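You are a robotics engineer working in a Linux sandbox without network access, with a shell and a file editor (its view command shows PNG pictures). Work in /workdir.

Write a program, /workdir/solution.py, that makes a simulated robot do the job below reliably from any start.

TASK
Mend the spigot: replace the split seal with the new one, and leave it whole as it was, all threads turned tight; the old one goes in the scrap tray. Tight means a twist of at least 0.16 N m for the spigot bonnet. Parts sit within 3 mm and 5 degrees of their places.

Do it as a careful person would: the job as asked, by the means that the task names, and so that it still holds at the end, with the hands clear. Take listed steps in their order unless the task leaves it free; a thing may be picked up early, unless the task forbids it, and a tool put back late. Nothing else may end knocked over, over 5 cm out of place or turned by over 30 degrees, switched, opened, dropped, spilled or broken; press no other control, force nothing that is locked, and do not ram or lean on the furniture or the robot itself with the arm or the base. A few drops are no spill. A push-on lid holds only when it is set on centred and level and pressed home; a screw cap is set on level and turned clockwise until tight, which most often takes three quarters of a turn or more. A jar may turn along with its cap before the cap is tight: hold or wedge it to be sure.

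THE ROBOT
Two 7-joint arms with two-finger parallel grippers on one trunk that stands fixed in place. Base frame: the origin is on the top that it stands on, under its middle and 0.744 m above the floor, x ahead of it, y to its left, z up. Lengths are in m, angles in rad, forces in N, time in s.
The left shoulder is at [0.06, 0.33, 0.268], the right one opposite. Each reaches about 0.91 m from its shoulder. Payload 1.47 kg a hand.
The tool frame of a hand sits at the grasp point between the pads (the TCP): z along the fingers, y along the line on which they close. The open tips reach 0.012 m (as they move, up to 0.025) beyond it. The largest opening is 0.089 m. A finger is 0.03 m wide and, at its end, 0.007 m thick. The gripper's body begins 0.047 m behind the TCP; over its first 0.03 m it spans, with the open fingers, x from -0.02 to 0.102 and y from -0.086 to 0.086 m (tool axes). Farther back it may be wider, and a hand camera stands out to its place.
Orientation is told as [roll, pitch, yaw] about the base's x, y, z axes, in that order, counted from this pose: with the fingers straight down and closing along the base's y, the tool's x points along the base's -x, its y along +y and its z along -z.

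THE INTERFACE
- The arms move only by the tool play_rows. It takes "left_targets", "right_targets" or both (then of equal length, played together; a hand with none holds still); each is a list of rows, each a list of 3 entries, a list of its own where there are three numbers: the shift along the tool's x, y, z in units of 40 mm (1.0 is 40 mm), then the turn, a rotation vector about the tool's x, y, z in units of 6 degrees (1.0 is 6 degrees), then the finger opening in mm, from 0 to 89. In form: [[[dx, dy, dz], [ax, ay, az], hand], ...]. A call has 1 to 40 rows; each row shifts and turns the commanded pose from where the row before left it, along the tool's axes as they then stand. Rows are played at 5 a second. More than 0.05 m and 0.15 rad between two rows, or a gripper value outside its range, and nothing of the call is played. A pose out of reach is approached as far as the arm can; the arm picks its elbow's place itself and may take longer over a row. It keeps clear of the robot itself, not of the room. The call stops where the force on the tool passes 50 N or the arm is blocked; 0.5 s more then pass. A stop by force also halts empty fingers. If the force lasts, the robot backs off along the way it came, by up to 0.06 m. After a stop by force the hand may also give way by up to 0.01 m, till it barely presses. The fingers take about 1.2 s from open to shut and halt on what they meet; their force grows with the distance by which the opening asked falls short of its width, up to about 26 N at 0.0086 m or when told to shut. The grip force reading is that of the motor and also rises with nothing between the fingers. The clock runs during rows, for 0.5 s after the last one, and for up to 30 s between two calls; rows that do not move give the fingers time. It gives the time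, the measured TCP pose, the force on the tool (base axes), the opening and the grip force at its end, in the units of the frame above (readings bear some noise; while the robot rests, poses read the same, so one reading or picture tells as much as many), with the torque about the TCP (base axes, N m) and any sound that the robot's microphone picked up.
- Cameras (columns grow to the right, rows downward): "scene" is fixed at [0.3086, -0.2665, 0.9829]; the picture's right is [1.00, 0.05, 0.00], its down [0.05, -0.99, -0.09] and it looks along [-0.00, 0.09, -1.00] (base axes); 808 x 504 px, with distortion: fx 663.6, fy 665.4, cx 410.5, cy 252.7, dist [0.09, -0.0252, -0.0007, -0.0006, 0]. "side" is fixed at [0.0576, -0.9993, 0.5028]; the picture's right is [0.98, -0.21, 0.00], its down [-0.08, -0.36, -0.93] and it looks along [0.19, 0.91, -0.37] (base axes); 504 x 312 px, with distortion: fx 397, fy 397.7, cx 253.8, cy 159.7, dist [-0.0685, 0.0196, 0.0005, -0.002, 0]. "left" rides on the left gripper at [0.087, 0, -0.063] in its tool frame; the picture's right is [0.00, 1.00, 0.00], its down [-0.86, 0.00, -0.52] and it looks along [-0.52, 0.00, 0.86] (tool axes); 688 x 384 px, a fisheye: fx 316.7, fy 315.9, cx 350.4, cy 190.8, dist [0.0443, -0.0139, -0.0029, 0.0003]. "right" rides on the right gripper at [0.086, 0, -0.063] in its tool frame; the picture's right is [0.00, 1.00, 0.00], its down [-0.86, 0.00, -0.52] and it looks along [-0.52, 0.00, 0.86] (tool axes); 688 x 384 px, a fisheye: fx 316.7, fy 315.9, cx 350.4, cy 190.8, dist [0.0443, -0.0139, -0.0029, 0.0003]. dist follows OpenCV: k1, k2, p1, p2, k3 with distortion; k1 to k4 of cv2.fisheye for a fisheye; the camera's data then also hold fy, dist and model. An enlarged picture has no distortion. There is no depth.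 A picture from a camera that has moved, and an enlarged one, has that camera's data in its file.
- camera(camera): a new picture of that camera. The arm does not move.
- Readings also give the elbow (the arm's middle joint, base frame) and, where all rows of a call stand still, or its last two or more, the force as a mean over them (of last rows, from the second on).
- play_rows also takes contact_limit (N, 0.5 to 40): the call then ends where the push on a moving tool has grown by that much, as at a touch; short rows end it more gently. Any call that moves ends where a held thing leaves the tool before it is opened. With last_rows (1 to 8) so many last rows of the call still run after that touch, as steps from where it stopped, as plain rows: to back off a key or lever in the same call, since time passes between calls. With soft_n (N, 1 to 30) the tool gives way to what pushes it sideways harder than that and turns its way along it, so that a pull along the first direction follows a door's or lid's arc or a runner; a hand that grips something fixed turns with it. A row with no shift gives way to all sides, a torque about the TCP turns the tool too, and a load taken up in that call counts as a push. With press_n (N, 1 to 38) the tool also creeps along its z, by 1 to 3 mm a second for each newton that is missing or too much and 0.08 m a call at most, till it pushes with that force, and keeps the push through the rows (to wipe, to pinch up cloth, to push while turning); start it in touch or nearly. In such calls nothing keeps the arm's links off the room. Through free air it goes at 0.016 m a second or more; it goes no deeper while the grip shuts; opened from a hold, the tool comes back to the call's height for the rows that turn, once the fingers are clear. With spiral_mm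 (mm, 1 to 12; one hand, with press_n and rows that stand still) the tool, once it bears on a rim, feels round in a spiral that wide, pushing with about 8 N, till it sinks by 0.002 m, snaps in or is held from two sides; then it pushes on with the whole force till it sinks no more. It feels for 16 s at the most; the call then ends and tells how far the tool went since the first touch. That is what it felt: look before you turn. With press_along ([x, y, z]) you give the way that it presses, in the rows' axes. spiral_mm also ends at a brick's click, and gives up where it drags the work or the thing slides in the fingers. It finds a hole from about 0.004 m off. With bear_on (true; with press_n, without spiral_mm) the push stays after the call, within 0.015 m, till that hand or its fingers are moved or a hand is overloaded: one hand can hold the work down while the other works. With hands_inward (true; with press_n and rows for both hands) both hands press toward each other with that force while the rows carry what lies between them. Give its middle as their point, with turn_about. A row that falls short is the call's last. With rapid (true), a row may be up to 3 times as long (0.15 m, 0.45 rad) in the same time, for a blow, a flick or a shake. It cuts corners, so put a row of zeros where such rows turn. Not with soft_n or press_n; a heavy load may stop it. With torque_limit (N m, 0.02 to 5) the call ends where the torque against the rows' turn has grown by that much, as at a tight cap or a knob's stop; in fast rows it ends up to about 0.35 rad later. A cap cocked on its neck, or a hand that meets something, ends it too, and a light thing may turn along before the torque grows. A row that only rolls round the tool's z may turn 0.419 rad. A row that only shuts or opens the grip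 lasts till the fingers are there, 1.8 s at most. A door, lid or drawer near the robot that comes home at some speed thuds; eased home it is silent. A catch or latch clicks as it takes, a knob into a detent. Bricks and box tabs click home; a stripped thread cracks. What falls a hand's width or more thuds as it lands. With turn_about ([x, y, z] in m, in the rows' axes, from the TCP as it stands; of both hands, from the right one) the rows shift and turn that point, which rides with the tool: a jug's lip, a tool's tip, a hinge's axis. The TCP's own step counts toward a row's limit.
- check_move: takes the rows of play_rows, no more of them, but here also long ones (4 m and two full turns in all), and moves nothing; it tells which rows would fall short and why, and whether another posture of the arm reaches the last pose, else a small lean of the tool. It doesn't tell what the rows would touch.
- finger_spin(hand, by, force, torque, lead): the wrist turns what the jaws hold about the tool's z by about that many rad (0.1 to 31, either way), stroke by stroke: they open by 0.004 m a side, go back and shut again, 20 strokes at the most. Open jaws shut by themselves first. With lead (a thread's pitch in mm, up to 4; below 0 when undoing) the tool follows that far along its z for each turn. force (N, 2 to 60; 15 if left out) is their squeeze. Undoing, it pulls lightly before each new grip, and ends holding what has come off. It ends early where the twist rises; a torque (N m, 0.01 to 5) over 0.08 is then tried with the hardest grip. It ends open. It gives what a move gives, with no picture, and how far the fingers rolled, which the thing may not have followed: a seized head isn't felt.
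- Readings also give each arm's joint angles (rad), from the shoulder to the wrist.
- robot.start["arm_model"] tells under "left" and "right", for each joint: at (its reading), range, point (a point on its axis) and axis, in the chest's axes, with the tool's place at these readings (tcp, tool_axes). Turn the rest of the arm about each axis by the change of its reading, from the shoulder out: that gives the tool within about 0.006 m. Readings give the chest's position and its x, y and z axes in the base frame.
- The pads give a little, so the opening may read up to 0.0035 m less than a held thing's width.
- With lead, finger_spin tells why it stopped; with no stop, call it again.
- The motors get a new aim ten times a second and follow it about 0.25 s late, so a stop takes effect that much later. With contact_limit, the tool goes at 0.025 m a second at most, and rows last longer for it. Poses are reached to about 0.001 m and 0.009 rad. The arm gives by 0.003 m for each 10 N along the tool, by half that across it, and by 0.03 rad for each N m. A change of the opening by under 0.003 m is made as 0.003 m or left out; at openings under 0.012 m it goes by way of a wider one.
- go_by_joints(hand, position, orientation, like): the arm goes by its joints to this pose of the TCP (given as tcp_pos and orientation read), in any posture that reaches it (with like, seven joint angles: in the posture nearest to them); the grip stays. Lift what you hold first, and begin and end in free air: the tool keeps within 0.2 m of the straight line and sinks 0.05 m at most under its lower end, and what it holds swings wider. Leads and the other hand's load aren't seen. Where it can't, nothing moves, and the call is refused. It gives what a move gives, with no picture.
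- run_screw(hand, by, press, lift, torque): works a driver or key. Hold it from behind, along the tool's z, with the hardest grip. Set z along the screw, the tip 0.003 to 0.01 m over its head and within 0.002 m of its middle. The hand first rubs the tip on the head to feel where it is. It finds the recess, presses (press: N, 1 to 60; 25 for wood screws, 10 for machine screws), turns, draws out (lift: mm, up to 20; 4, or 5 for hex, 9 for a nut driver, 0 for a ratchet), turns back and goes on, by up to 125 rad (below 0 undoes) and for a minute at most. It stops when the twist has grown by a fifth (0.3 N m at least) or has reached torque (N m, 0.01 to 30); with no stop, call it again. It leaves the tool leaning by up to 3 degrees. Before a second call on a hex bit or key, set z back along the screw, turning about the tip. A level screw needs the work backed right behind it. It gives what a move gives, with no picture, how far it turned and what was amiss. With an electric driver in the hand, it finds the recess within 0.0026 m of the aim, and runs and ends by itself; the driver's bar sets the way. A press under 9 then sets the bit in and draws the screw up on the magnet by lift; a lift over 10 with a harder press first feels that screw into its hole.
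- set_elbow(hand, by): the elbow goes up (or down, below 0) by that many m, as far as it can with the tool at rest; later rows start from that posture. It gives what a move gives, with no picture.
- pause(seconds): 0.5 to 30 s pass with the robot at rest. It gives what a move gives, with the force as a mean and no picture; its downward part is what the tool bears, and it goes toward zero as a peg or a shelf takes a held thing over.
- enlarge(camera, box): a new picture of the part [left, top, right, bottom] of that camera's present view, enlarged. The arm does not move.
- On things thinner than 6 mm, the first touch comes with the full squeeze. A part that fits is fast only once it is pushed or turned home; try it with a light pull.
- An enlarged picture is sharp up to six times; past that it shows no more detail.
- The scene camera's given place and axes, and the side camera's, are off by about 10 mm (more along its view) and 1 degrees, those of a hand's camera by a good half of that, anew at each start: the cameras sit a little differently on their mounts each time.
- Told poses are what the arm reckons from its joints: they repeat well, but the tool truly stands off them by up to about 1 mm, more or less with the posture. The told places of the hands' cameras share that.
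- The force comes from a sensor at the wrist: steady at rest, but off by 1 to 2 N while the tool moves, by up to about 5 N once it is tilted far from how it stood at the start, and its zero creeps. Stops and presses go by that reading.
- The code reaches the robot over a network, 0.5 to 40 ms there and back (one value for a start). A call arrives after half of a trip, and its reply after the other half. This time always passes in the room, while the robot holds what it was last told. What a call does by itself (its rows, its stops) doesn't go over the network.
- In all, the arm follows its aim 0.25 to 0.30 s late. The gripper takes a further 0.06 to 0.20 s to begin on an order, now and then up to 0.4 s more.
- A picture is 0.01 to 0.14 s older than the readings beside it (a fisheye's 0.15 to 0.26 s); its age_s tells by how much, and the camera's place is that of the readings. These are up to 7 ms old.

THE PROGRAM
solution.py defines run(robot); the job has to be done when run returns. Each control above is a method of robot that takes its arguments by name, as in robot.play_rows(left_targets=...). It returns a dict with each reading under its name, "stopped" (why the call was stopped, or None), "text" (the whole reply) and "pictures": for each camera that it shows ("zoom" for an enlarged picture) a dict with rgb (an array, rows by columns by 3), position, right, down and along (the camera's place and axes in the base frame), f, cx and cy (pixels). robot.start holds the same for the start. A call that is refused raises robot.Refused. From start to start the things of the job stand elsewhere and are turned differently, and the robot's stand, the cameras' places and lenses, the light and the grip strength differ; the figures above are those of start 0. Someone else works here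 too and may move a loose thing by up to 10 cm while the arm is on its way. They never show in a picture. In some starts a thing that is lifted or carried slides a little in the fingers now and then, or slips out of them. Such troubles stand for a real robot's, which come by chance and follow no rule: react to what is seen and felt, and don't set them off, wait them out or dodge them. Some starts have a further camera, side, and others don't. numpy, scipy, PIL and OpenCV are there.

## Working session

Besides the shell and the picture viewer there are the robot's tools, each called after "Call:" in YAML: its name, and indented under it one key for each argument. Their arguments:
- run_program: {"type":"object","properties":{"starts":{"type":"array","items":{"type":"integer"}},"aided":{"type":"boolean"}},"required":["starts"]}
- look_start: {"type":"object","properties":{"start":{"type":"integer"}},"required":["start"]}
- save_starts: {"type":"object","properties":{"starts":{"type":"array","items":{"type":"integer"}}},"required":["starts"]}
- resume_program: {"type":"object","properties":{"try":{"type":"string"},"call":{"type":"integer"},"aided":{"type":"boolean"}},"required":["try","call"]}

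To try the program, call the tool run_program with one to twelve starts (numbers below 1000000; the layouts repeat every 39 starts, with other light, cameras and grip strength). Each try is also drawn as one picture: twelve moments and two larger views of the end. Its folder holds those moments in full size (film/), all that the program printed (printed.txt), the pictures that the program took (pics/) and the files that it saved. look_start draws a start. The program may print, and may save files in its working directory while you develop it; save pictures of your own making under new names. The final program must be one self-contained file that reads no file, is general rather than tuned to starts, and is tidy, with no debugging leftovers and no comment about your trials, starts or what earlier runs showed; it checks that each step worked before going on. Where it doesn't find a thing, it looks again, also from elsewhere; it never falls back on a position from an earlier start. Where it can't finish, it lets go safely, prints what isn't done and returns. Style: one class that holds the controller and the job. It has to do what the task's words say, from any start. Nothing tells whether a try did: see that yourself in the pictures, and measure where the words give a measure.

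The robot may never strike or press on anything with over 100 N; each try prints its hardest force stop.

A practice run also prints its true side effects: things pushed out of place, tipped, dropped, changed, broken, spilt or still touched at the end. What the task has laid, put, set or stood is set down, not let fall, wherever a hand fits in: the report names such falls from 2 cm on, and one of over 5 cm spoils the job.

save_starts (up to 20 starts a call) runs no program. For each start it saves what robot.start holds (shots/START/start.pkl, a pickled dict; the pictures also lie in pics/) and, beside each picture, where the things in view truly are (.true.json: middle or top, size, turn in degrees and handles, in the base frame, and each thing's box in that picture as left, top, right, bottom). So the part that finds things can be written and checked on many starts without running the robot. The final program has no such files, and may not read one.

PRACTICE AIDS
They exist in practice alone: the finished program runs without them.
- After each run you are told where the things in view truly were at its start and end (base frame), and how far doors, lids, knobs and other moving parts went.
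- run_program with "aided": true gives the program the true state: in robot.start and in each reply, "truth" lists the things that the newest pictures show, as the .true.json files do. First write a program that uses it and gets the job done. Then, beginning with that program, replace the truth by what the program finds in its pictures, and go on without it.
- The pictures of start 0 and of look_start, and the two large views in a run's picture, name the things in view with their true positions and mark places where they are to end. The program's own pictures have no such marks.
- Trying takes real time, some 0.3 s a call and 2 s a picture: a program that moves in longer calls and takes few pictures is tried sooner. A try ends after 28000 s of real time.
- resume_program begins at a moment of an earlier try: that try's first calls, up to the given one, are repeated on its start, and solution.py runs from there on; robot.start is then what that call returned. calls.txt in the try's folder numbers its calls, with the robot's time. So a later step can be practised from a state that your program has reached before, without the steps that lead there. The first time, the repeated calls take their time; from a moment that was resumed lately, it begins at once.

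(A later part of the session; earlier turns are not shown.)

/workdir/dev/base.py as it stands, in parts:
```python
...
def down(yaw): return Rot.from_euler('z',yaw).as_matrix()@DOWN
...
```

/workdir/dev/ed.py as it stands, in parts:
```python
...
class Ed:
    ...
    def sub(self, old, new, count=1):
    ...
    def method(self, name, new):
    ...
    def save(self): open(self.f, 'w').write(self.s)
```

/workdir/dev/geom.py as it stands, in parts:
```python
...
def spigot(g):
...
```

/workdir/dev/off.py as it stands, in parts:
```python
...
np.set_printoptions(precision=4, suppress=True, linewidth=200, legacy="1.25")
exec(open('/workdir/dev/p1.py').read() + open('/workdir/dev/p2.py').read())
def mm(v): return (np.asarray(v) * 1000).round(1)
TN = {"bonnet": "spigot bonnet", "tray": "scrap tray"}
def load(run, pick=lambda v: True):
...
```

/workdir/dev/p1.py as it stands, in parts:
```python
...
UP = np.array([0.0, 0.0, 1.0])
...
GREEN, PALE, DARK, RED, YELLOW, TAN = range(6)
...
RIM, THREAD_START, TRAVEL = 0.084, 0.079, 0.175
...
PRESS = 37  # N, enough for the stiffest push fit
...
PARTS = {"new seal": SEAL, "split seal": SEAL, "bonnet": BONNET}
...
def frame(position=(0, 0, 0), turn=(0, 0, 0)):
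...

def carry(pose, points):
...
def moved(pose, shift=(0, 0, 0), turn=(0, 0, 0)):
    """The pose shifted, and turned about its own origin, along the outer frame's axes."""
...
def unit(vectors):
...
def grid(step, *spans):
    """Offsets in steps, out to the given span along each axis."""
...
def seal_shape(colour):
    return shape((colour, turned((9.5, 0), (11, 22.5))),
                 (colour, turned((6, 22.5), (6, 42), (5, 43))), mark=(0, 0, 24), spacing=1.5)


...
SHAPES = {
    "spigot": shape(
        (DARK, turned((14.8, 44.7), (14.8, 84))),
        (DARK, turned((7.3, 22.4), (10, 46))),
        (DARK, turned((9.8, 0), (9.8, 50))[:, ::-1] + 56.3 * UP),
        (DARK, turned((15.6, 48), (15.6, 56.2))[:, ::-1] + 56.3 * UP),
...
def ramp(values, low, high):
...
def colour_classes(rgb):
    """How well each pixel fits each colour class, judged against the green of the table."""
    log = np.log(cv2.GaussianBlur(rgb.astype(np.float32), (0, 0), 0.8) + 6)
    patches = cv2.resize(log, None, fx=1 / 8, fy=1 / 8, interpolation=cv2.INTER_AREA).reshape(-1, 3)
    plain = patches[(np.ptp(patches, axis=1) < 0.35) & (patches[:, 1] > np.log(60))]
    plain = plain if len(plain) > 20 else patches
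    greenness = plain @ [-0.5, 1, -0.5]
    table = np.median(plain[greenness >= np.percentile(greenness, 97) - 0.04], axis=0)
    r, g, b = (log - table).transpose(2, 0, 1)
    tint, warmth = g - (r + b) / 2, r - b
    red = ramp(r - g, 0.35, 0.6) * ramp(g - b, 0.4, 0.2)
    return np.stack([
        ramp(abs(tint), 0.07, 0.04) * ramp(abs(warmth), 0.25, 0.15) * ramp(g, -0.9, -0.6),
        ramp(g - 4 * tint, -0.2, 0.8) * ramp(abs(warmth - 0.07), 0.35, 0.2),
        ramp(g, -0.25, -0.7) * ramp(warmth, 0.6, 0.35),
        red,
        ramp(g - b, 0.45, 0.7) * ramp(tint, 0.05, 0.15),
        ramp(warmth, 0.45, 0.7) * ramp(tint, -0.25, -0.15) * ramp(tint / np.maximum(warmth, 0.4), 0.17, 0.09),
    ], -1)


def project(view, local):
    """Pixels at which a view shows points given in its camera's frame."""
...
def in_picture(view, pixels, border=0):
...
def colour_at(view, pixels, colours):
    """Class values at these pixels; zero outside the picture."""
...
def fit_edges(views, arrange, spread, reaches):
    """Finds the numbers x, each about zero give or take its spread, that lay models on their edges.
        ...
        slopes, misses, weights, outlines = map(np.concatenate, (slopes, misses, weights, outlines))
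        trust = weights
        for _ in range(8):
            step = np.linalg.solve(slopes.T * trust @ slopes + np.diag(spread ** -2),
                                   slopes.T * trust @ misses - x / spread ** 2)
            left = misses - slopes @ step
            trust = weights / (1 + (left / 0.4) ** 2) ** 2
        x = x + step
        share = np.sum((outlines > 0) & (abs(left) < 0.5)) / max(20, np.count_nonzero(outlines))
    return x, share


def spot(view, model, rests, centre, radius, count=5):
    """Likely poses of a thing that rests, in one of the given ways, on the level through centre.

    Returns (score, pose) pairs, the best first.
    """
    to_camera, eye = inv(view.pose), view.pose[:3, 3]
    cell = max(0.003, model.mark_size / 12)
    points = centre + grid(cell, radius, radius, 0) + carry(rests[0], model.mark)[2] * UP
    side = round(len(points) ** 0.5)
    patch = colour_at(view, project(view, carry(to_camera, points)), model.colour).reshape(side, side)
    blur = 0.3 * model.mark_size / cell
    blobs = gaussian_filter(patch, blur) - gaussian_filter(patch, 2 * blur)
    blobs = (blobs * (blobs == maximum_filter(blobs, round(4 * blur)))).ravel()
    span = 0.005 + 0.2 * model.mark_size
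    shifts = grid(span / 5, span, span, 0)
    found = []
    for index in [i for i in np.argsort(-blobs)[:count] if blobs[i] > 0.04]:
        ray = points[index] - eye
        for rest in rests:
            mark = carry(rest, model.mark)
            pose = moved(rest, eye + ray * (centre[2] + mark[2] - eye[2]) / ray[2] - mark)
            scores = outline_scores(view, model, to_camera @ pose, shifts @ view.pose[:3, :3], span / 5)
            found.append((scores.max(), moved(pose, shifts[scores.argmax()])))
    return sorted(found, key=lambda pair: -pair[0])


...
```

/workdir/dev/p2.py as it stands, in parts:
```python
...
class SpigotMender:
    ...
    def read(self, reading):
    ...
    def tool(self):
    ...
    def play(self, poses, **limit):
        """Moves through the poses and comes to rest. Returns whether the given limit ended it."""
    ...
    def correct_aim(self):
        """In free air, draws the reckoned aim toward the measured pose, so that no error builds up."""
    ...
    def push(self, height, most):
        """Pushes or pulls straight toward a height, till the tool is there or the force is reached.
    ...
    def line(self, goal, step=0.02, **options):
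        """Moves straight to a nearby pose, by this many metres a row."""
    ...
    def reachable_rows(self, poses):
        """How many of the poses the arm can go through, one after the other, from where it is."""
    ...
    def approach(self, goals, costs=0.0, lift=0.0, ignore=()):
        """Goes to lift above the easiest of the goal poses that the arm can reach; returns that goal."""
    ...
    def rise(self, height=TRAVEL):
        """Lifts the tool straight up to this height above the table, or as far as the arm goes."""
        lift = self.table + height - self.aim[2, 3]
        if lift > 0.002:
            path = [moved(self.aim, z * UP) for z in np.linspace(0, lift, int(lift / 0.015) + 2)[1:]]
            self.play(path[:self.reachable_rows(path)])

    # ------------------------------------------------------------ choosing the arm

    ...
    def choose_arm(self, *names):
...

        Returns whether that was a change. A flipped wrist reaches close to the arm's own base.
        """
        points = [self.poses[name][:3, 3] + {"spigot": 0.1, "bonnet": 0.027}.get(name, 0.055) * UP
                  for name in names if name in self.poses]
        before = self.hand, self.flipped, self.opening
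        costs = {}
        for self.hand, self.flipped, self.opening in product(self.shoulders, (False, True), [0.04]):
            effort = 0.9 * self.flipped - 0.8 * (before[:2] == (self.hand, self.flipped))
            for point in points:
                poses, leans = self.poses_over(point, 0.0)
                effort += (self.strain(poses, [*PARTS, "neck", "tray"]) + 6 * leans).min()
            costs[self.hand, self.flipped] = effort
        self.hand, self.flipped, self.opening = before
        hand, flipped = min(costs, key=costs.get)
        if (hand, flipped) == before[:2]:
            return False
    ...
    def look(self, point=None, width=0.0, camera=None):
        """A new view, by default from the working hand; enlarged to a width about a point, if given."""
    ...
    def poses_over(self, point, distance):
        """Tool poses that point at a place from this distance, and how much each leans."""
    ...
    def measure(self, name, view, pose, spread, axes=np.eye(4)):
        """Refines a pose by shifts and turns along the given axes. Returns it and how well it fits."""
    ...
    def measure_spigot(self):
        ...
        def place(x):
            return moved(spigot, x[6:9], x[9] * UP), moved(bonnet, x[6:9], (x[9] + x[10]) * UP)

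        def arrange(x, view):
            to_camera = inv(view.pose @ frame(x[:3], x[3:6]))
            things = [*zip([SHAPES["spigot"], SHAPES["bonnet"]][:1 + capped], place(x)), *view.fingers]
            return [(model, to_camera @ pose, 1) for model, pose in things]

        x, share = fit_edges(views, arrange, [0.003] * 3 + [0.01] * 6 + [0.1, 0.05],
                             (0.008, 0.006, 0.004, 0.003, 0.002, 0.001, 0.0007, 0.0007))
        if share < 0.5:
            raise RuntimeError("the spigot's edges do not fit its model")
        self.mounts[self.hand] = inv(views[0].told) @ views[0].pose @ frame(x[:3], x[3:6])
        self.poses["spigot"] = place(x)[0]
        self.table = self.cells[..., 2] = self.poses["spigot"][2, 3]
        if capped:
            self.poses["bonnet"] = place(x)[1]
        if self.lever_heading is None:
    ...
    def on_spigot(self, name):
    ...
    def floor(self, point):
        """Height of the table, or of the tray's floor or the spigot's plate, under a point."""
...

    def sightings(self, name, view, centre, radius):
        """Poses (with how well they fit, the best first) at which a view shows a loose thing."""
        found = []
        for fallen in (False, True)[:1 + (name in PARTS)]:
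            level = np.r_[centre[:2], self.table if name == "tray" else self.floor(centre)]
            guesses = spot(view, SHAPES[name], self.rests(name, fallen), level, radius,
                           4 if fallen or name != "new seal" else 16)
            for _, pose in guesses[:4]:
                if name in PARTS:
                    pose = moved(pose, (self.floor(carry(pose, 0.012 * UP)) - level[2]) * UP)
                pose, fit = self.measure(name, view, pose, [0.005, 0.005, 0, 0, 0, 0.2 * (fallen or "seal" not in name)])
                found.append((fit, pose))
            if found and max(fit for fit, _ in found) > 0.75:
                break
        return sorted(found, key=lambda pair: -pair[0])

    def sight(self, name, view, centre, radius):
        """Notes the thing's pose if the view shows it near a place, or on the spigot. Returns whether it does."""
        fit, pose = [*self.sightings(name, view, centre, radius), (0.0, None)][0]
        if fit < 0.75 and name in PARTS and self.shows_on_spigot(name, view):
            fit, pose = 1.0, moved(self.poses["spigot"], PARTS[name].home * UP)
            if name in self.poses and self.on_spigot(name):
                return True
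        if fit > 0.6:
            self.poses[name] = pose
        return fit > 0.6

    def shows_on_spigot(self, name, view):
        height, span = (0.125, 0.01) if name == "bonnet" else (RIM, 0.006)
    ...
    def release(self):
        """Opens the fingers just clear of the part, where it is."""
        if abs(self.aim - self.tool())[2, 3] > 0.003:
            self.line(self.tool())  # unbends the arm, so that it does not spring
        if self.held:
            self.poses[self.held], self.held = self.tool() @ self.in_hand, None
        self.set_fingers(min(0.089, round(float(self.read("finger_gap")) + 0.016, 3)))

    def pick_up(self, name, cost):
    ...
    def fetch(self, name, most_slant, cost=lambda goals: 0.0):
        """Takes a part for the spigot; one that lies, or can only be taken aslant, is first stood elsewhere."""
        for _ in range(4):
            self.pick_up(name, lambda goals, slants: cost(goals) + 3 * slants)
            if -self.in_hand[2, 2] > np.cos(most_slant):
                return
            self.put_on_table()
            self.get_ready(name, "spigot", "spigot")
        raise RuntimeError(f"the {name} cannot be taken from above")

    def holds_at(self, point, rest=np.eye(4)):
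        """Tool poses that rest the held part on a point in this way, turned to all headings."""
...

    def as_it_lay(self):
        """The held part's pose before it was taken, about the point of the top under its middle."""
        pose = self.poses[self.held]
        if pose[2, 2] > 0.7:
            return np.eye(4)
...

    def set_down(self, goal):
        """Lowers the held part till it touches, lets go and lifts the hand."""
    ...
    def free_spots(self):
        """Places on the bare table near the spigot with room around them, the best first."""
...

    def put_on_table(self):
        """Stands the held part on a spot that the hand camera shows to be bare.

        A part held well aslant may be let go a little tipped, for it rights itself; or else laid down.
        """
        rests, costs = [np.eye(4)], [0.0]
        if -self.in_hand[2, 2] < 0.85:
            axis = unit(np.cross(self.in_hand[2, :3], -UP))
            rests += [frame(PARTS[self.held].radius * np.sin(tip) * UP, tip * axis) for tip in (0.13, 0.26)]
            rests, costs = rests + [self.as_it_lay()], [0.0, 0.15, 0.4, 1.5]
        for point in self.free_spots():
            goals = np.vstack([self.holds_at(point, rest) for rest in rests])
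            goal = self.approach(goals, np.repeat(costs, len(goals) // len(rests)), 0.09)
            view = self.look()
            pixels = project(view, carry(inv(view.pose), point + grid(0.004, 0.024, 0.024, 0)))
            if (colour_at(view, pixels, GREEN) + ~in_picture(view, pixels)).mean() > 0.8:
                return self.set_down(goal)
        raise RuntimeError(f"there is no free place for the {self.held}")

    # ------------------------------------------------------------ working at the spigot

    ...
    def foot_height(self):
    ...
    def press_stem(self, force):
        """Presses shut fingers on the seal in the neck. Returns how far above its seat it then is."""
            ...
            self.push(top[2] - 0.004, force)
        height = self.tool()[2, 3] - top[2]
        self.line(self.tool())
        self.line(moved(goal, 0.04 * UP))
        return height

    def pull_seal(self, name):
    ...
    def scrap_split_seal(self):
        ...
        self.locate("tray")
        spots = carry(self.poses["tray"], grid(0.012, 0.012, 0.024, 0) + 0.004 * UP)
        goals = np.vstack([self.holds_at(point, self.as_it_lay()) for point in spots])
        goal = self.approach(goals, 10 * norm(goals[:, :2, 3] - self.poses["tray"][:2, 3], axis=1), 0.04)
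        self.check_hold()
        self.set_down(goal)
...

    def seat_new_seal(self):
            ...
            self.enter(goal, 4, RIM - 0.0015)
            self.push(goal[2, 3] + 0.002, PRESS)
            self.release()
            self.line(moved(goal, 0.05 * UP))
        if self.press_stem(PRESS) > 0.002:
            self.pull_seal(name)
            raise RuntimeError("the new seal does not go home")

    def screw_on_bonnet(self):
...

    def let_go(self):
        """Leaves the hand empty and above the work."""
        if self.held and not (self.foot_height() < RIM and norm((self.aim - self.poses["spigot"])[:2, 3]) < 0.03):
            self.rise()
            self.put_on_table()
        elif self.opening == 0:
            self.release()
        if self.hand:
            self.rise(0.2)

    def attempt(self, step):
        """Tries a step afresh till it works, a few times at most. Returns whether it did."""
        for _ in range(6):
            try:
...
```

View /workdir/runs/020_start17/film.png

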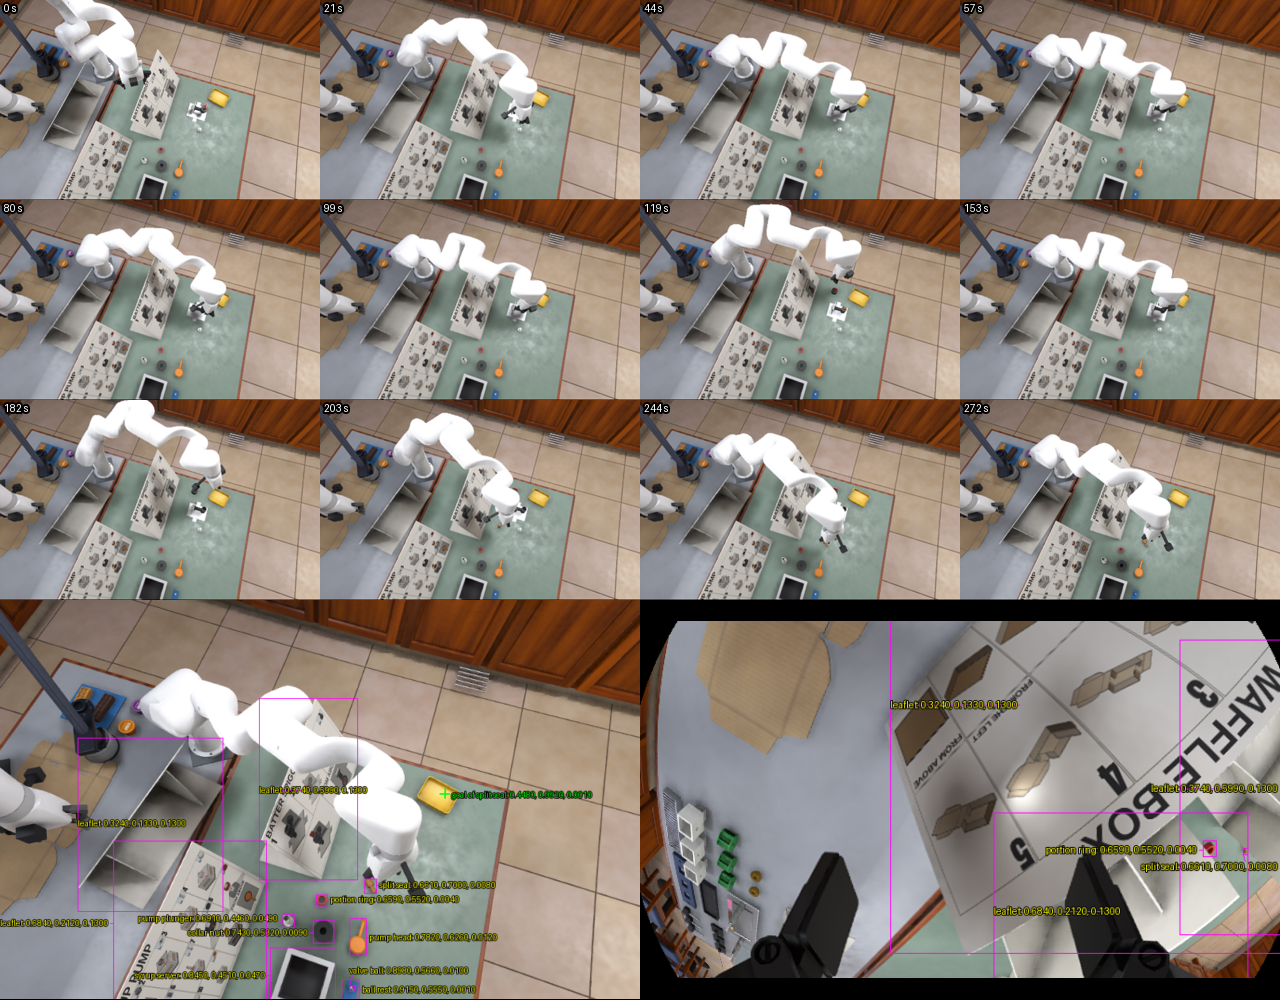

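```bash
cd /workdir && python tmp/t3.py runs/020_start17 159 "split seal"; for s in 33 8 3; do echo == $s; grep -E "SPIGOT|hold|FINAL|-> (press|enter|swivel)|!!|fit \[" runs/020_start$s/log.txt | cut -c1-170; done
```

```text
{'name': 'split seal', 'centre': [0.661, 0.7, 0.008], 'size': [0.022, 0.022, 0.043], 'yaw': 66.0, 'tilt': 86, 'foot_top_z': [-0.005, 0.021], 'at': 159}
[(0.46, array([656. , 699.9]))]
[(0.42, array([635. , 694.2,   5.7])), (0.24, array([663. , 702.7,   5.7])), (0.23, array([663.8, 699. ,   5.7])), (0.2, array([662.9, 703. ,   5.7])), (0.14, array([655.1, 699. ,  -3.8]))]
== 33
      fit [ 0.3 -0.4 -1.1] 0.41
      fit [ -1.1  -0.7   1.3   3.2  10.2  -1.8  -3.3   2.6  -6.8 -54.1 -10.3] 0.8
   SPIGOT [ 482.  -433.7   -6.8] ERR [0.  0.3 0.2] yaw 89 truetilt 0 mount [-4.4 -0.3 -5.1] right False
   -> swivel_range [-2.4236  2.3764]
   #58 hold bonnet seen-shift [0.2 0.1 0. ] turn [-0.   0.   1.2] fit 0.85 TRUE-shift [0.1 0.4 1.1] ERR [-0.4 -0.1  1.1] yaw 89 truetilt 0
   -> press_stem 0.0
   #102 hold split seal seen-shift [ 0.6 -0.7  0. ] turn [-0. -0.  0.] fit 0.51 TRUE-shift [ 0.2 -0.4  1. ] ERR [ 0.1 -0.5  1. ] yaw 93 truetilt 1
   #123 hold new seal seen-shift [ 0.7 -0.3 -0. ] turn [-0. -0. -0.] fit 0.0 TRUE-shift [ 0.7 -0.  -0.3] ERR [ 0.1 -0.2 -0.3] yaw -87 truetilt 1
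   #128 hold new seal seen-shift [0.1 0.1 0. ] turn [-0.  0. -0.] fit 0.26 TRUE-shift [ 1.3 -0.4  0.7] ERR [0.5 1.1 0.7] yaw -86 truetilt 1
   -> enter foot 79.6
   -> press_stem -0.0015
   #166 hold bonnet seen-shift [-0.1 -0.1 -0. ] turn [-0.   0.  -0.5] fit 0.7 TRUE-shift [0.5 0.1 0.2] ERR [0.6 0.2 0.2] yaw 90 truetilt 0
   #171 hold bonnet seen-shift [-0.  -0.2 -0. ] turn [-0.   0.  -1.6] fit 0.77 TRUE-shift [ 0.5 -0.5 -0.2] ERR [ 0.2  0.6 -0.2] yaw 92 truetilt 0
   -> enter foot 78.8
   -> swivel_range [-2.3486  2.3014]
   #209 FINAL bonnet dz 0.2 dyaw 4.9 fit 0.97 ERR [-0.1  0.2  0.4] yaw 90 truetilt 0
== 8
      fit [ 0.1  0.8 -0.9] 0.55
      fit [ -0.1  -0.2   0.5   5.4   3.5  12.2   2.1  -2.5  -2.5 -25.9  -1.2] 0.74
   SPIGOT [ 161.4 -242.    -2.5] ERR [-0.6 -0.   0.5] yaw 90 truetilt 0 mount [-4.7  2.1  5.9] left False
   -> swivel_range [1.5265 2.4265]
   #167 hold bonnet seen-shift [-0.3 -0.1 -0. ] turn [0.  0.  0.3] fit 0.89 TRUE-shift [ 0.2 -0.1 -0.5] ERR [-0.2 -0.4 -0.5] yaw 90 truetilt 0
   -> press_stem 0.0001
   #210 hold split seal seen-shift [-0.2  0.6 -0. ] turn [ 0.  0. -0.] fit 0.47 TRUE-shift [-0.2 -0.2  0.3] ERR [-0.2  0.7  0.3] yaw 90 truetilt 0
   #231 hold new seal seen-shift [ 0.2 -0.5  0. ] turn [-0. -0. -0.] fit 0.6 TRUE-shift [ 0.5 -0.1 -0.1] ERR [-0.5  0.  -0. ] yaw -42 truetilt 0
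   #238 hold new seal seen-shift [2.2 0.2 0. ] turn [-0. -0.  0.] fit 0.38 TRUE-shift [ 0.9 -0.3  2.5] ERR [ 1.3 -1.1  2.3] yaw -41 truetilt 0
   -> enter foot 82.2
!! press_stem out of reach
!! seat_new_seal out of reach
   -> press_stem -0.0019
   #306 hold bonnet seen-shift [-0.6 -0.2 -0. ] turn [-0.   0.   0.8] fit 0.78 TRUE-shift [ 0.1 -0.7 -0.5] ERR [-0.6 -0.8 -0.5] yaw 90 truetilt 0
   #311 hold bonnet seen-shift [-0.8 -0.2 -0. ] turn [-0.   0.   0.5] fit 0.81 TRUE-shift [ 0.4 -0.4 -0.2] ERR [-1.2 -0.3 -0.2] yaw 90 truetilt 0
   -> enter foot 78.8
   -> swivel_range [1.3719 2.4219]
   #417 FINAL bonnet dz 1.1 dyaw 3.3 fit 0.81 ERR [-0.6 -0.3  1.6] yaw 88 truetilt 0
== 3
      fit [-0.4 -1.  -0.5] 0.52
      fit [  0.2  -0.5   0.4   0.2  -2.6  -1.    1.   -0.1  -7.6 -33.4  -0.7] 0.72
   SPIGOT [ 215.7 -295.3   -7.6] ERR [-0.3 -0.3  0.4] yaw 90 truetilt 0 mount [ 2.1  2.  -3.6] right True
   -> swivel_range [-2.3926 -0.7426]
   #107 hold bonnet seen-shift [ 0.1 -0.3  0. ] turn [-0.  0. -3.] fit 0.72 TRUE-shift [-0.  -0.5  0.1] ERR [0.  0.2 0.1] yaw 93 truetilt 0
      fit [-0.5 -0.   1.2] 0.54
      fit [ 0.4 -0.1 -1.4 -9.2 -4.1  2.5 -0.8 -0.6  3.  -3.1  0. ] 0.64
   SPIGOT [ 214.9 -295.9   -4.7] ERR [0.3 0.6 0.4] yaw 90 truetilt 0 mount [-2.1  8.9  0.5] left False
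   -> press_stem -0.0022
   #171 hold split seal seen-shift [-2.8 -0.4 -0. ] turn [-0. -0. -0.] fit 0.75 TRUE-shift [ 1.2  0.2 -0.4] ERR [-4.1 -0.  -0.3] yaw 90 truetilt 1
      fit [-0.4 -0.6  0.2] 0.49
      fit [ 0.   0.1 -0.3  0.3 -2.2 -3.8  1.   0.4 -2.7  5.7  0. ] 0.74
   SPIGOT [ 215.9 -295.3   -7.3] ERR [0.3 0.6 0.4] yaw 90 truetilt 0 mount [ 1.9  2.3 -3.5] right True
   #216 hold new seal seen-shift [-0.6 -0.2 -0. ] turn [-0.  0. -0.] fit 0.62 TRUE-shift [-0.2  0.5 -0.8] ERR [-0.8 -0.1 -0.8] yaw 168 truetilt 0
   #221 hold new seal seen-shift [ 0.2 -0.   0. ] turn [-0. -0. -0.] fit 0.15 TRUE-shift [ 0.   0.2 -0.2] ERR [-0.3 -0.2 -0.2] yaw 168 truetilt 0
   -> enter foot 79.1
   -> press_stem -0.0017
      fit [-0.7 -0.1 -0.3] 0.54
      fit [ 0.4 -0.1 -1.7 -9.  -5.3  3.3 -0.9 -0.6  2.9 -6.8  0. ] 0.63
   SPIGOT [ 215.  -295.9   -4.5] ERR [ 0.7 -0.  -0.3] yaw 92 truetilt 0 mount [-1.9  9.   0.2] left False
   #280 hold bonnet seen-shift [-0.4 -0.2 -0. ] turn [ 0.  0. -0.] fit 0.92 TRUE-shift [0.3 1.3 2.5] ERR [-1.6 -0.5  2.5] yaw 89 truetilt 0
   #285 hold bonnet seen-shift [-0.8 -0.  -0. ] turn [0.  0.  1.1] fit 0.87 TRUE-shift [ 1.7 -0.4  2.4] ERR [-2.5 -0.   2.4] yaw 87 truetilt 0
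   -> enter foot 78.8
   -> swivel_range [-0.7739  2.3761]
   #330 FINAL bonnet dz -0.4 dyaw 5.4 fit 0.84 ERR [-1.4 -0.8  3.2] yaw 89 truetilt 0
```

View /workdir/tmp/m.png

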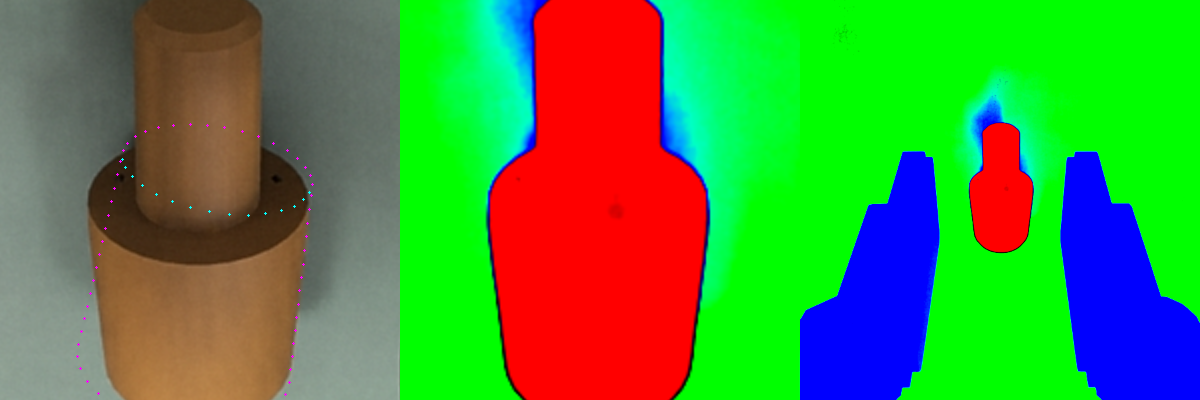

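```bash
cd /workdir && grep -E "#(19[1-9]|20[0-2]|239|24[0-9]|25[0-9]|26[0-4]) " runs/020_start8/log.txt | cut -c1-260 | sed 's/ ln=0.0[01]//; s/ Tz=[-0-9.]*//'; for s in 33 3; do awk '/^(pull_seal|enter 4)/{p=1} /^(locate|screw_on)/{p=0} p' runs/020_start$s/log.txt | grep -o "h=[0-9.]* .*F=[^]]*]" | sed 's/ sw.*F=/:/' | tr '\n' ' '; echo; done
```

```text
   #191 check left hand would fall short: row 2.. (row 2: the arm would meet the other arm; short by 0.004 m and 0.122 rad; another posture of the arm reaches the last pose)
   #193 t=296.0 n=40  xy=[ 244.3 -243. ] h=174.8 sw=-1.87 F=[0.2, -0.9, -0.1] gap=27.9 gf=0.0 
   #194 t=297.7 n=6  xy=[ 161.5 -242.8] h=141.2 sw=-1.87 F=[0.3, -1.0, 0.3] gap=27.9 gf=0.0 
   #195 t=299.9 n=8 {'contact_limit': 6} xy=[ 161.3 -242.4] h=111.4 sw=-1.87 F=[0.1, -0.5, 0.3] gap=27.9 gf=0.1 
   #196 t=301.6 n=3  xy=[ 161.2 -242.4] h=111.4 sw=-1.87 F=[0.4, -0.3, 0.5] gap=11.6 gf=27.4 
   #197 t=302.9 n=4  xy=[ 161.3 -241.9] h=111.9 sw=-1.87 F=[0.1, -3.7, -8.2] gap=11.6 gf=27.5 
   #198 t=304.3 n=4  xy=[ 161.7 -242.3] h=118.5 sw=-1.88 F=[1.0, 1.1, -8.7] gap=11.6 gf=28.2 
   #199 t=305.6 n=4  xy=[ 161.3 -243.3] h=125.5 sw=-1.87 F=[0.3, -0.8, -5.9] gap=11.6 gf=28.2 
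   #200 t=307.0 n=4  xy=[ 161.1 -243.2] h=129.9 sw=-1.87 F=[0.2, -0.7, -4.9] gap=11.6 gf=28.3 
   #201 t=308.3 n=4  xy=[ 161.4 -243.2] h=136.3 sw=-1.87 F=[0.5, -0.7, 0.1] gap=11.6 gf=27.4 
   #202 t=309.5 n=3  xy=[ 161.6 -243.2] h=139.0 sw=-1.88 F=[0.1, -0.6, 0.0] gap=11.6 gf=28.3 
   #239 t=353.4 n=8 {'contact_limit': 6} xy=[ 164.4 -243.9] h=144.5 sw=0.99 ln=0.13 F=[0.8, -0.7, 0.2] gap=11.2 gf=28.0 
   #240 t=356.3 n=40 {'contact_limit': 4} xy=[ 164.2 -244.6] h=136.8 sw=0.99 ln=0.13 F=[0.4, -0.9, 0.3] gap=11.2 gf=28.0 STOP12 
   #241 t=357.6 n=4  xy=[ 164.  -243.9] h=135.3 sw=0.99 ln=0.13 F=[0.1, 0.8, 6.0] gap=11.2 gf=27.9 
   #242 t=358.9 n=4  xy=[ 164.3 -244. ] h=131.7 sw=0.99 ln=0.13 F=[-0.1, 1.7, 8.5] gap=11.2 gf=28.5 
   #243 t=360.3 n=4  xy=[ 164.2 -243.9] h=127.3 sw=0.99 ln=0.13 F=[0.4, 1.6, 8.4] gap=11.2 gf=28.1 
   #244 t=361.6 n=4  xy=[ 164.1 -243.9] h=121.6 sw=0.99 ln=0.13 F=[0.0, 1.9, 8.1] gap=11.2 gf=27.9 
   #245 t=363.0 n=4  xy=[ 164.1 -243.4] h=117.6 sw=0.99 ln=0.13 F=[0.6, 0.0, 8.2] gap=11.2 gf=28.4 
   #246 t=364.3 n=4  xy=[ 164.1 -243.5] h=115.4 sw=0.99 ln=0.13 F=[0.4, 0.5, 11.0] gap=11.2 gf=28.4 
   #247 t=365.5 n=3  xy=[ 164.1 -243.5] h=115.4 sw=0.99 ln=0.13 F=[-0.3, 2.5, 14.5] gap=11.2 gf=27.8 
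   #248 t=366.6 n=3  xy=[ 164.1 -243.5] h=115.3 sw=0.99 ln=0.13 F=[-0.8, 4.6, 18.1] gap=11.2 gf=27.8 
   #249 t=367.7 n=3  xy=[ 164.2 -243.5] h=114.9 sw=0.99 ln=0.13 F=[-1.0, 2.6, 18.5] gap=11.2 gf=27.9 
   #250 t=368.9 n=3  xy=[ 164.2 -243.2] h=114.9 sw=0.99 ln=0.13 F=[1.5, -3.2, 0.1] gap=11.2 gf=27.6 
   #251 t=370.4 n=3  xy=[ 163.9 -242.6] h=114.6 sw=0.99 ln=0.13 F=[0.7, -0.9, 0.4] gap=27.2 gf=0.1 
   #252 t=372.0 n=5  xy=[ 164.9 -243.1] h=163.0 sw=0.99 ln=0.14 F=[0.7, -1.1, 0.4] gap=27.2 gf=0.0 
   #253 t=373.7 n=3  xy=[ 164.9 -243.1] h=163.0 sw=0.99 ln=0.14 F=[0.7, -1.0, 0.1] gap=0.0 gf=20.9 
   #255 t=376.3 n=10  xy=[ 161.6 -241.9] h=160.8 sw=1.70 F=[0.7, -1.0, 0.1] gap=0.0 gf=21.1 
   #256 t=381.8 n=23 {'contact_limit': 3} xy=[ 161.  -242.4] h=125.4 sw=1.72 F=[0.3, -0.2, 1.2] gap=0.0 gf=20.3 STOP21 
   #257 t=383.2 n=4  xy=[ 160.9 -242.7] h=125.3 sw=1.72 F=[0.4, 0.7, 7.5] gap=0.0 gf=21.6 
   #258 t=384.5 n=4  xy=[ 161.3 -243.4] h=124.6 sw=1.72 F=[-1.1, 2.9, 13.5] gap=0.0 gf=20.9 
   #259 t=385.9 n=4  xy=[ 161.3 -243.6] h=124.3 sw=1.72 F=[-1.7, 6.0, 21.0] gap=0.0 gf=21.0 
   #260 t=387.2 n=4  xy=[ 161.3 -243.6] h=124.1 sw=1.72 F=[-1.8, 7.9, 27.0] gap=0.0 gf=20.5 
   #261 t=388.6 n=4  xy=[ 161.4 -243.5] h=124.2 sw=1.72 F=[-1.9, 9.4, 32.3] gap=0.0 gf=21.0 
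   #262 t=389.9 n=4  xy=[ 161.3 -243.2] h=124.1 sw=1.72 F=[-1.1, 8.1, 34.6] gap=0.0 gf=20.4 
   #263 t=391.0 n=3  xy=[ 161.  -242.5] h=123.5 sw=1.72 ln=0.02 F=[-2.0, 7.6, 36.9] gap=0.0 gf=22.0 
   #264 t=392.2 n=3  xy=[ 160.9 -242.2] h=123.4 sw=1.72 ln=0.02 F=[-2.1, 7.1, 38.0] gap=0.0 gf=22.1 
h=198.8:[0.0, 0.1, 0.0] h=160.1:[0.2, 0.3, 0.3] h=125.3:[-0.4, 0.0, 0.9] h=125.3:[-0.1, 0.0, 0.4] h=165.2:[-0.1, 0.2, -0.1] h=165.2:[-0.1, 0.1, 0.0] h=141.6:[0.1, 0.0, 0.0] h=111.3:[0.1, 0.2, 0.1] h=111.4:[0.7, -0.3, 0.0] h=112.5:[4.0, -1.2, -9.8] h=116.3:[3.6, -1.6, -12.4] h=123.1:[-2.3, 1.0, -9.6] h=131.0:[0.4, -0.9, -2.9] h=132.7:[-1.0, -0.6, -9.2] h=141.3:[0.2, 0.2, 0.0] h=175.4:[0.1, 0.0, -0.2] h=143.7:[0.1, 0.1, 0.1] h=133.1:[0.7, 1.0, -0.9] h=131.8:[-1.1, 2.8, 6.1] h=127.5:[-1.1, 1.9, 7.5] h=122.3:[-1.3, 1.9, 7.4] h=117.7:[-1.0, 1.8, 7.4] h=112.6:[-0.4, 1.5, 7.2] h=112.6:[3.2, 1.5, -2.5] h=112.6:[0.0, 0.1, 0.1] h=162.6:[0.1, 0.1, -0.1] h=162.3:[0.0, 0.1, -0.2] h=160.8:[0.1, 0.2, 0.1] h=125.5:[-0.6, 0.4, 0.9] h=124.9:[-1.9, 1.0, 9.1] h=124.3:[-4.7, 2.1, 18.2] h=124.2:[-8.4, 2.4, 25.9] h=124.0:[-9.5, 2.4, 33.5] h=123.9:[-9.0, 2.7, 37.0] h=123.8:[-7.5, 2.9, 38.6] h=125.4:[-1.9, 0.1, 3.3] h=165.3:[-0.1, 0.3, 0.2] h=165.3:[0.0, 0.3, 0.2] h=200.2:[0.0, 0.2, -0.1] 
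h=199.7:[-0.5, 0.4, -0.1] h=160.1:[-0.7, 0.3, 0.4] h=123.1:[-0.7, 0.6, 0.4] h=123.2:[-0.7, 0.5, 0.0] h=165.4:[-0.3, 0.1, -0.1] h=165.3:[-0.6, 0.1, 0.0] h=139.1:[-0.5, 0.1, 0.1] h=109.6:[-0.6, 0.0, -0.2] h=109.6:[-0.5, 2.3, 0.4] h=109.6:[0.3, -3.6, -8.3] h=114.3:[-0.4, 2.0, -12.1] h=120.1:[-0.5, 1.6, -12.3] h=128.9:[-0.1, -0.5, -5.2] h=133.7:[-0.6, 0.4, -0.4] h=139.3:[-0.5, 0.6, 0.0] h=175.6:[-0.5, 0.1, -0.5] h=143.2:[0.0, 0.0, -0.4] h=132.5:[0.2, 0.3, 0.0] h=130.8:[-1.6, -0.9, 8.9] h=126.4:[-0.6, -1.6, 11.5] h=122.0:[-1.1, -1.4, 11.4] h=116.4:[-0.7, -0.8, 11.2] h=112.2:[-1.0, -0.7, 11.4] h=112.2:[-0.2, -0.1, -0.1] h=112.2:[0.1, -0.1, -0.2] h=161.2:[0.0, 0.0, -0.6] h=161.0:[-0.1, 0.1, -0.7] h=160.7:[-0.1, 0.0, -0.5] h=126.6:[0.1, -0.1, 0.4] h=125.3:[-1.8, -0.9, 11.8] h=124.2:[-2.3, -2.7, 22.2] h=123.8:[-4.7, -2.7, 32.4] h=123.5:[-5.6, -1.3, 39.1] h=124.8:[-1.2, -0.6, 6.1] h=165.3:[-0.2, 0.0, -0.5] h=165.3:[-0.1, -0.2, -0.3] h=200.1:[0.1, 0.0, -0.5] 
```

```bash
cd /workdir && grep -E "#(265|266|267) " runs/020_start8/log.txt | cut -c1-400; grep -h "out of reach" runs/0*/log.txt runs/0*/printed.txt | grep -o "[^|]*out of reach.*" | cut -c1-330 | head -5; python - <<'EOF'
import pickle
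d=pickle.load(open('/workdir/runs/020_start17/dbg.pkl','rb'))
EOF
python tmp/mont.py tmp/m.png 2 640 400 runs/020_start17/film/0[01]_*.png
```

```text
   #265 t=393.3 n=3  xy=[ 161.  -241.8] h=123.5 sw=1.72 ln=0.02 F=[-1.4, 6.6, 39.4] Tz=0.0 gap=0.0 gf=21.8 
   #266 t=394.7 n=4  xy=[ 160.5 -241.6] h=125.3 sw=1.72 ln=0.02 F=[0.2, -0.6, 2.5] Tz=-0.01 gap=0.0 gf=20.6 
   #267 t=395.8 n=5  xy=[ 161.2 -242.1] h=155.5 sw=1.74 ln=0.01 F=[0.5, -1.0, 0.4] Tz=-0.01 gap=0.0 gf=20.7 left hand out of reach, approached as far as the arm can: row 3 (row 3: the arm would meet the other arm; short by 0.01 m and 0.017 rad)
[move] t=8.8 p=[0.5889, -0.5926, 0.1275] o=[0.0, -0.491, 2.81] F=[0.2, 0.4, -0.1] T=[-0.05, 0.03, 0.05] gap=0.06 gf=0.0 j7=-0.028 stop=None right hand out of reach, approached as far as the arm can: row 5 (row 5: the arm is stretched; short by 0.024 m and 0.087 rad)
   #267 t=395.8 n=5  xy=[ 161.2 -242.1] h=155.5 sw=1.74 ln=0.01 F=[0.5, -1.0, 0.4] Tz=-0.01 gap=0.0 gf=20.7 left hand out of reach, approached as far as the arm can: row 3 (row 3: the arm would meet the other arm; short by 0.01 m and 0.017 rad)
!! press_stem out of reach
!! seat_new_seal out of reach
[turn1] t=493.8 p=[0.4817, -0.4334, 0.0986] o=[0.002, 0.01, -0.965] F=[-2.7, 1.5, 1.0] T=[0.05, -0.05, 0.47] gap=0.0392 gf=28.1 j7=3.04 stop=None right hand out of reach, approached as far as the arm can: row 1 (row 1: the arm would meet the other arm; short by 0.0 m and 0.105 rad)
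```

View /workdir/tmp/m.png

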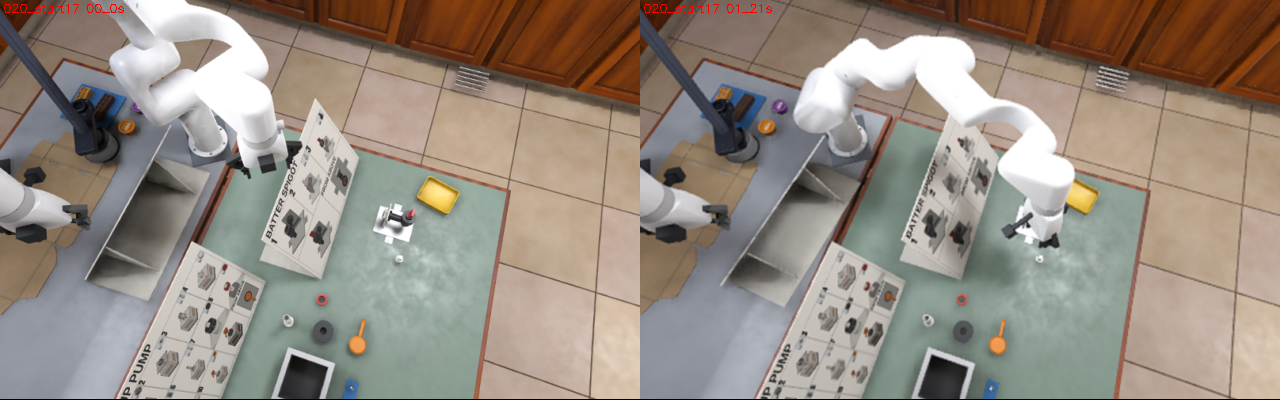

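```bash
cd /workdir && python - <<'EOF'
import sys; sys.path.insert(0,'dev')
from ed import Ed
e = Ed('dev/p1.py')
e.sub("mark=(0, 0, 24), spacing=1.5", "mark=(0, 0, 20), spacing=1.5")
e.sub("ramp(g - 4 * tint, -0.2, 0.8)", "ramp(g - 4 * tint, -0.2, 1.1)")
e.sub('''    span = 0.005 + 0.2 * model.mark_size
    shifts = grid(span / 5, span, span, 0)
''', '''    span = 0.008 + 0.2 * model.mark_size
    shifts = grid(span / 7, span, span, 0)
''')
e.sub("span / 5)\n", "span / 7)\n")
e.sub("max(20, np.count_nonzero(outlines))", "max(45, np.count_nonzero(outlines))")
e.save()
e = Ed('dev/p2.py')
e.method("sightings", '''
    def sightings(self, name, view, centre, radius):
        """Poses (with how well they fit, the best first) at which a view shows a loose thing."""
        def refine(pose):
            turnable = pose[2, 2] < 0.7 or "seal" not in name
            if name in PARTS:
                lowest = carry(pose, SHAPES[name].points)[:, 2].min()
                pose = moved(pose, (self.floor(carry(pose, 0.012 * UP)) - lowest) * UP)
            return self.measure(name, view, pose, [0.005, 0.005, 0, 0, 0, 0.2 * turnable])[::-1]

        found = [refine(self.poses[name])] if name in self.poses and not self.on_spigot(name) else []
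        for fallen in (False, True)[:1 + (name in PARTS)]:
            if all(fit < 0.75 for fit, _ in found):
                count = (12 if fallen else 40) if name == "new seal" else 4
                guesses = spot(view, SHAPES[name], self.rests(name, fallen), np.r_[centre[:2], self.table], radius, count)
                found += [refine(pose) for _, pose in guesses[:6]]
        return sorted(found, key=lambda pair: -pair[0])
''')
e.method("sight", '''
    def sight(self, name, view, centre, radius):
        """Notes the thing's pose if the view shows it near a place, or on the spigot. Returns whether it does."""
        fit, pose = [*self.sightings(name, view, centre, radius), (0.0, None)][0]
        if fit < 0.75 and name in PARTS and self.shows_on_spigot(name, view):
            if name not in self.poses or not self.on_spigot(name):
                self.poses[name] = moved(self.poses["spigot"], PARTS[name].home * UP)
            return True
        if fit > 0.6:
            self.poses[name] = pose
        return fit > 0.6
''')
e.sub("0.9 * self.flipped - 0.8 *", "0.9 * self.flipped - 1.8 *")
e.sub('''        x, share = fit_edges(views, arrange, [0.003] * 3 + [0.01] * 6 + [0.1, 0.05],
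''', '''        doubt = 0.01 if self.lever_heading is None else 0.00003
        x, share = fit_edges(views, arrange, [0.003] * 3 + [0.01] * 3 + [0.01, 0.01, doubt, 0.1, 0.05],
''')
e.sub('''            self.play(path[:self.reachable_rows(path)])
''', '''            self.play(path[:self.reachable_rows(path)])
            self.correct_aim()
''')
e.method("as_it_lay", '''
    def loose_holds_at(self, point):
        """Tool poses that rest the held part on a point whichever way up, and how much each leans."""
        poses, leans = self.poses_over(point, 0.0)
        for pose in poses:
            outline = carry(pose @ self.in_hand, SHAPES[self.held].points[::5])
            pose[:3, 3] += point - np.r_[outline[:, :2].mean(0), outline[:, 2].min()]
        return poses, leans
''')
e.method("put_on_table", '''
    def put_on_table(self):
        """Stands the held part on a spot that the hand camera shows to be bare.

        A part held well aslant may be let go a little tipped, for it rights itself; or else laid down.
        """
        axis = unit(np.cross(self.in_hand[2, :3], -UP))
        tips = [0.0, 0.13, 0.26] if -self.in_hand[2, 2] < 0.85 else [0.0]
        rests = [frame(PARTS[self.held].radius * np.sin(tip) * UP, tip * axis) for tip in tips]
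        for point in self.free_spots():
            standing = np.vstack([self.holds_at(point, rest) for rest in rests])
            lying, leans = self.loose_holds_at(point)
            costs = np.r_[1.5 * np.repeat(tips, len(standing) // len(tips)), 2 + leans]
            goal = self.approach([*standing, *lying], costs, 0.09)
            view = self.look()
            pixels = project(view, carry(inv(view.pose), point + grid(0.004, 0.024, 0.024, 0)))
            if (colour_at(view, pixels, GREEN) + ~in_picture(view, pixels)).mean() > 0.7:
                return self.set_down(goal)
        raise RuntimeError(f"there is no free place for the {self.held}")
''')
e.sub('''        height = self.tool()[2, 3] - top[2]
        self.line(self.tool())
        self.line(moved(goal, 0.04 * UP))
        return height
''', '''            self.line(self.tool())
        height = self.tool()[2, 3] - top[2]
        self.rise(0.16)
        return height
''')
e.sub('''        spots = carry(self.poses["tray"], grid(0.012, 0.012, 0.024, 0) + 0.004 * UP)
        goals = np.vstack([self.holds_at(point, self.as_it_lay()) for point in spots])
        goal = self.approach(goals, 10 * norm(goals[:, :2, 3] - self.poses["tray"][:2, 3], axis=1), 0.04)
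''', '''        goals, leans = self.loose_holds_at(carry(self.poses["tray"], 0.004 * UP))
        goal = self.approach(goals, 2 * leans, 0.04)
''')
e.sub('''            self.push(goal[2, 3] + 0.002, PRESS)
            self.release()
            self.line(moved(goal, 0.05 * UP))
        if self.press_stem(PRESS) > 0.002:
''', '''            self.push(goal[2, 3] + 0.002, PRESS)
            if self.foot_height() > RIM - 0.015:
                raise RuntimeError("the new seal does not go into the neck")
            self.release()
            self.rise(0.16)
        if all(self.press_stem(force) > 0.002 for force in (20, PRESS)):
''')
e.method("let_go", '''
    def let_go(self):
        """Leaves the hand empty and above the work. A part that is fast on the spigot stays there."""
        if self.held:
            self.line(self.tool())
            if self.foot_height() > RIM or not self.line(moved(self.aim, 0.02 * UP), 0.002, contact_limit=4):
                self.rise()
                self.put_on_table()
        if self.opening == 0:
            self.release()
        if self.hand:
            self.rise()
''')
e.save()
EOF
cat > tmp/t4.py <<'EOF'
exec(open('/workdir/dev/off.py').read())
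import time, collections
from multiprocessing import Pool
names = sys.argv[1].split(','); forget = 'F' in sys.argv[2]; runs = sys.argv[3:]
def one(run):
    out=[]
    for m, view, v in load(run, lambda v: any(a[0] in names for a in v.get('asks', []))):
        for name, centre, radius in v['asks']:
            if name not in names: continue
            t = v['truth'].get(TN.get(name,name))
            if forget: m.poses.pop(name, None)
            t0=time.time(); f = m.sightings(name, view, centre, radius); dt=time.time()-t0
            mid = (PARTS[name].height/2 if name in PARTS else 0.011)*UP
            ok = [t is not None and norm((carry(p,mid)-t['centre'])) < 0.007 and (p[2,2]>0.7)==(t['tilt']<45) for _,p in f]
            far = [t is None or norm((carry(p,mid)-t['centre'])) > 0.012 or (p[2,2]>0.7)!=(t['tilt']<45) for _,p in f]
            good = max([a for (a,_),o in zip(f,ok) if o], default=0); bad = max([a for (a,_),o in zip(f,far) if o], default=0)
            vis = t is not None and t['centre'][2] < m.table+0.05 and in_picture(view, project(view, carry(inv(view.pose), t['centre'])), 25) and norm((t['centre']-centre)[:2])<radius
            out.append((name, os.path.basename(run), v['n'], bool(vis), round(good,2), round(bad,2), radius, t and t['tilt'], round(dt,1)))
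    return out
res = sum(Pool(2).map(one, runs), [])
for name in names:
    r=[x for x in res if x[0]==name]; g=np.array([x[4] for x in r if x[3]]); b=np.array([x[5] for x in r])
    print(name, len(g), 'good pct', np.percentile(g,[0,5,25,50]).round(2), 'bad pct', np.percentile(b,[50,90,100]).round(2), 'time', max(x[-1] for x in r))
    for x in r:
        if (x[3] and x[4]<0.66) or x[5]>0.52: print('   ', x[1:])
EOF
python tmp/t4.py "new seal,split seal,bonnet,tray" F runs/019* runs/020*
```

```text
new seal 26 good pct [0.55 0.6  0.75 0.8 ] bad pct [0.3  0.49 0.61] time 1.5
    ('019_start0', 108, True, 0.55, 0.38, 0.3, 0, 1.4)
    ('019_start0', 235, True, 0.75, 0.61, 0.3, 0, 1.3)
    ('020_start17', 21, True, 0.88, 0.53, 0.3, 0, 0.2)
    ('020_start3', 25, True, 0.62, 0.48, 0.3, 0, 1.5)
    ('020_start3', 185, True, 0.86, 0.56, 0.3, 0, 0.2)
    ('020_start33', 120, True, 0.59, 0.24, 0.04, 0, 0.5)
split seal 12 good pct [0.6  0.69 0.77 0.83] bad pct [0.34 0.58 0.68] time 0.6
    ('019_start0', 105, True, 0.6, 0.31, 0.3, 0, 0.5)
    ('020_start17', 94, False, 0, 0.58, 0.3, 0, 0.5)
    ('020_start17', 184, True, 0.83, 0.66, 0.3, 86, 0.5)
    ('020_start33', 77, False, 0, 0.68, 0.3, 0, 0.5)
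    ('020_start8', 183, False, 0, 0.53, 0.3, 0, 0.5)
bonnet 10 good pct [0.87 0.87 0.92 0.94] bad pct [0.   0.45 0.49] time 2.0
tray 24 good pct [0.   0.   0.62 0.78] bad pct [0.41 0.48 0.51] time 0.3
    ('019_start0', 72, True, 0.62, 0.45, 0.3, 0, 0.1)
    ('020_start17', 88, True, 0, 0.41, 0.3, 0, 0.3)
    ('020_start17', 115, True, 0, 0.31, 0.3, 0, 0.1)
    ('020_start17', 141, True, 0.65, 0.39, 0.3, 0, 0.2)
    ('020_start17', 164, True, 0, 0.41, 0.3, 0, 0.2)
    ('020_start17', 178, True, 0, 0.39, 0.3, 0, 0.2)
    ('020_start33', 71, True, 0.56, 0.37, 0.3, 0, 0.1)
    ('020_start8', 180, True, 0.62, 0.35, 0.3, 0, 0.1)
```

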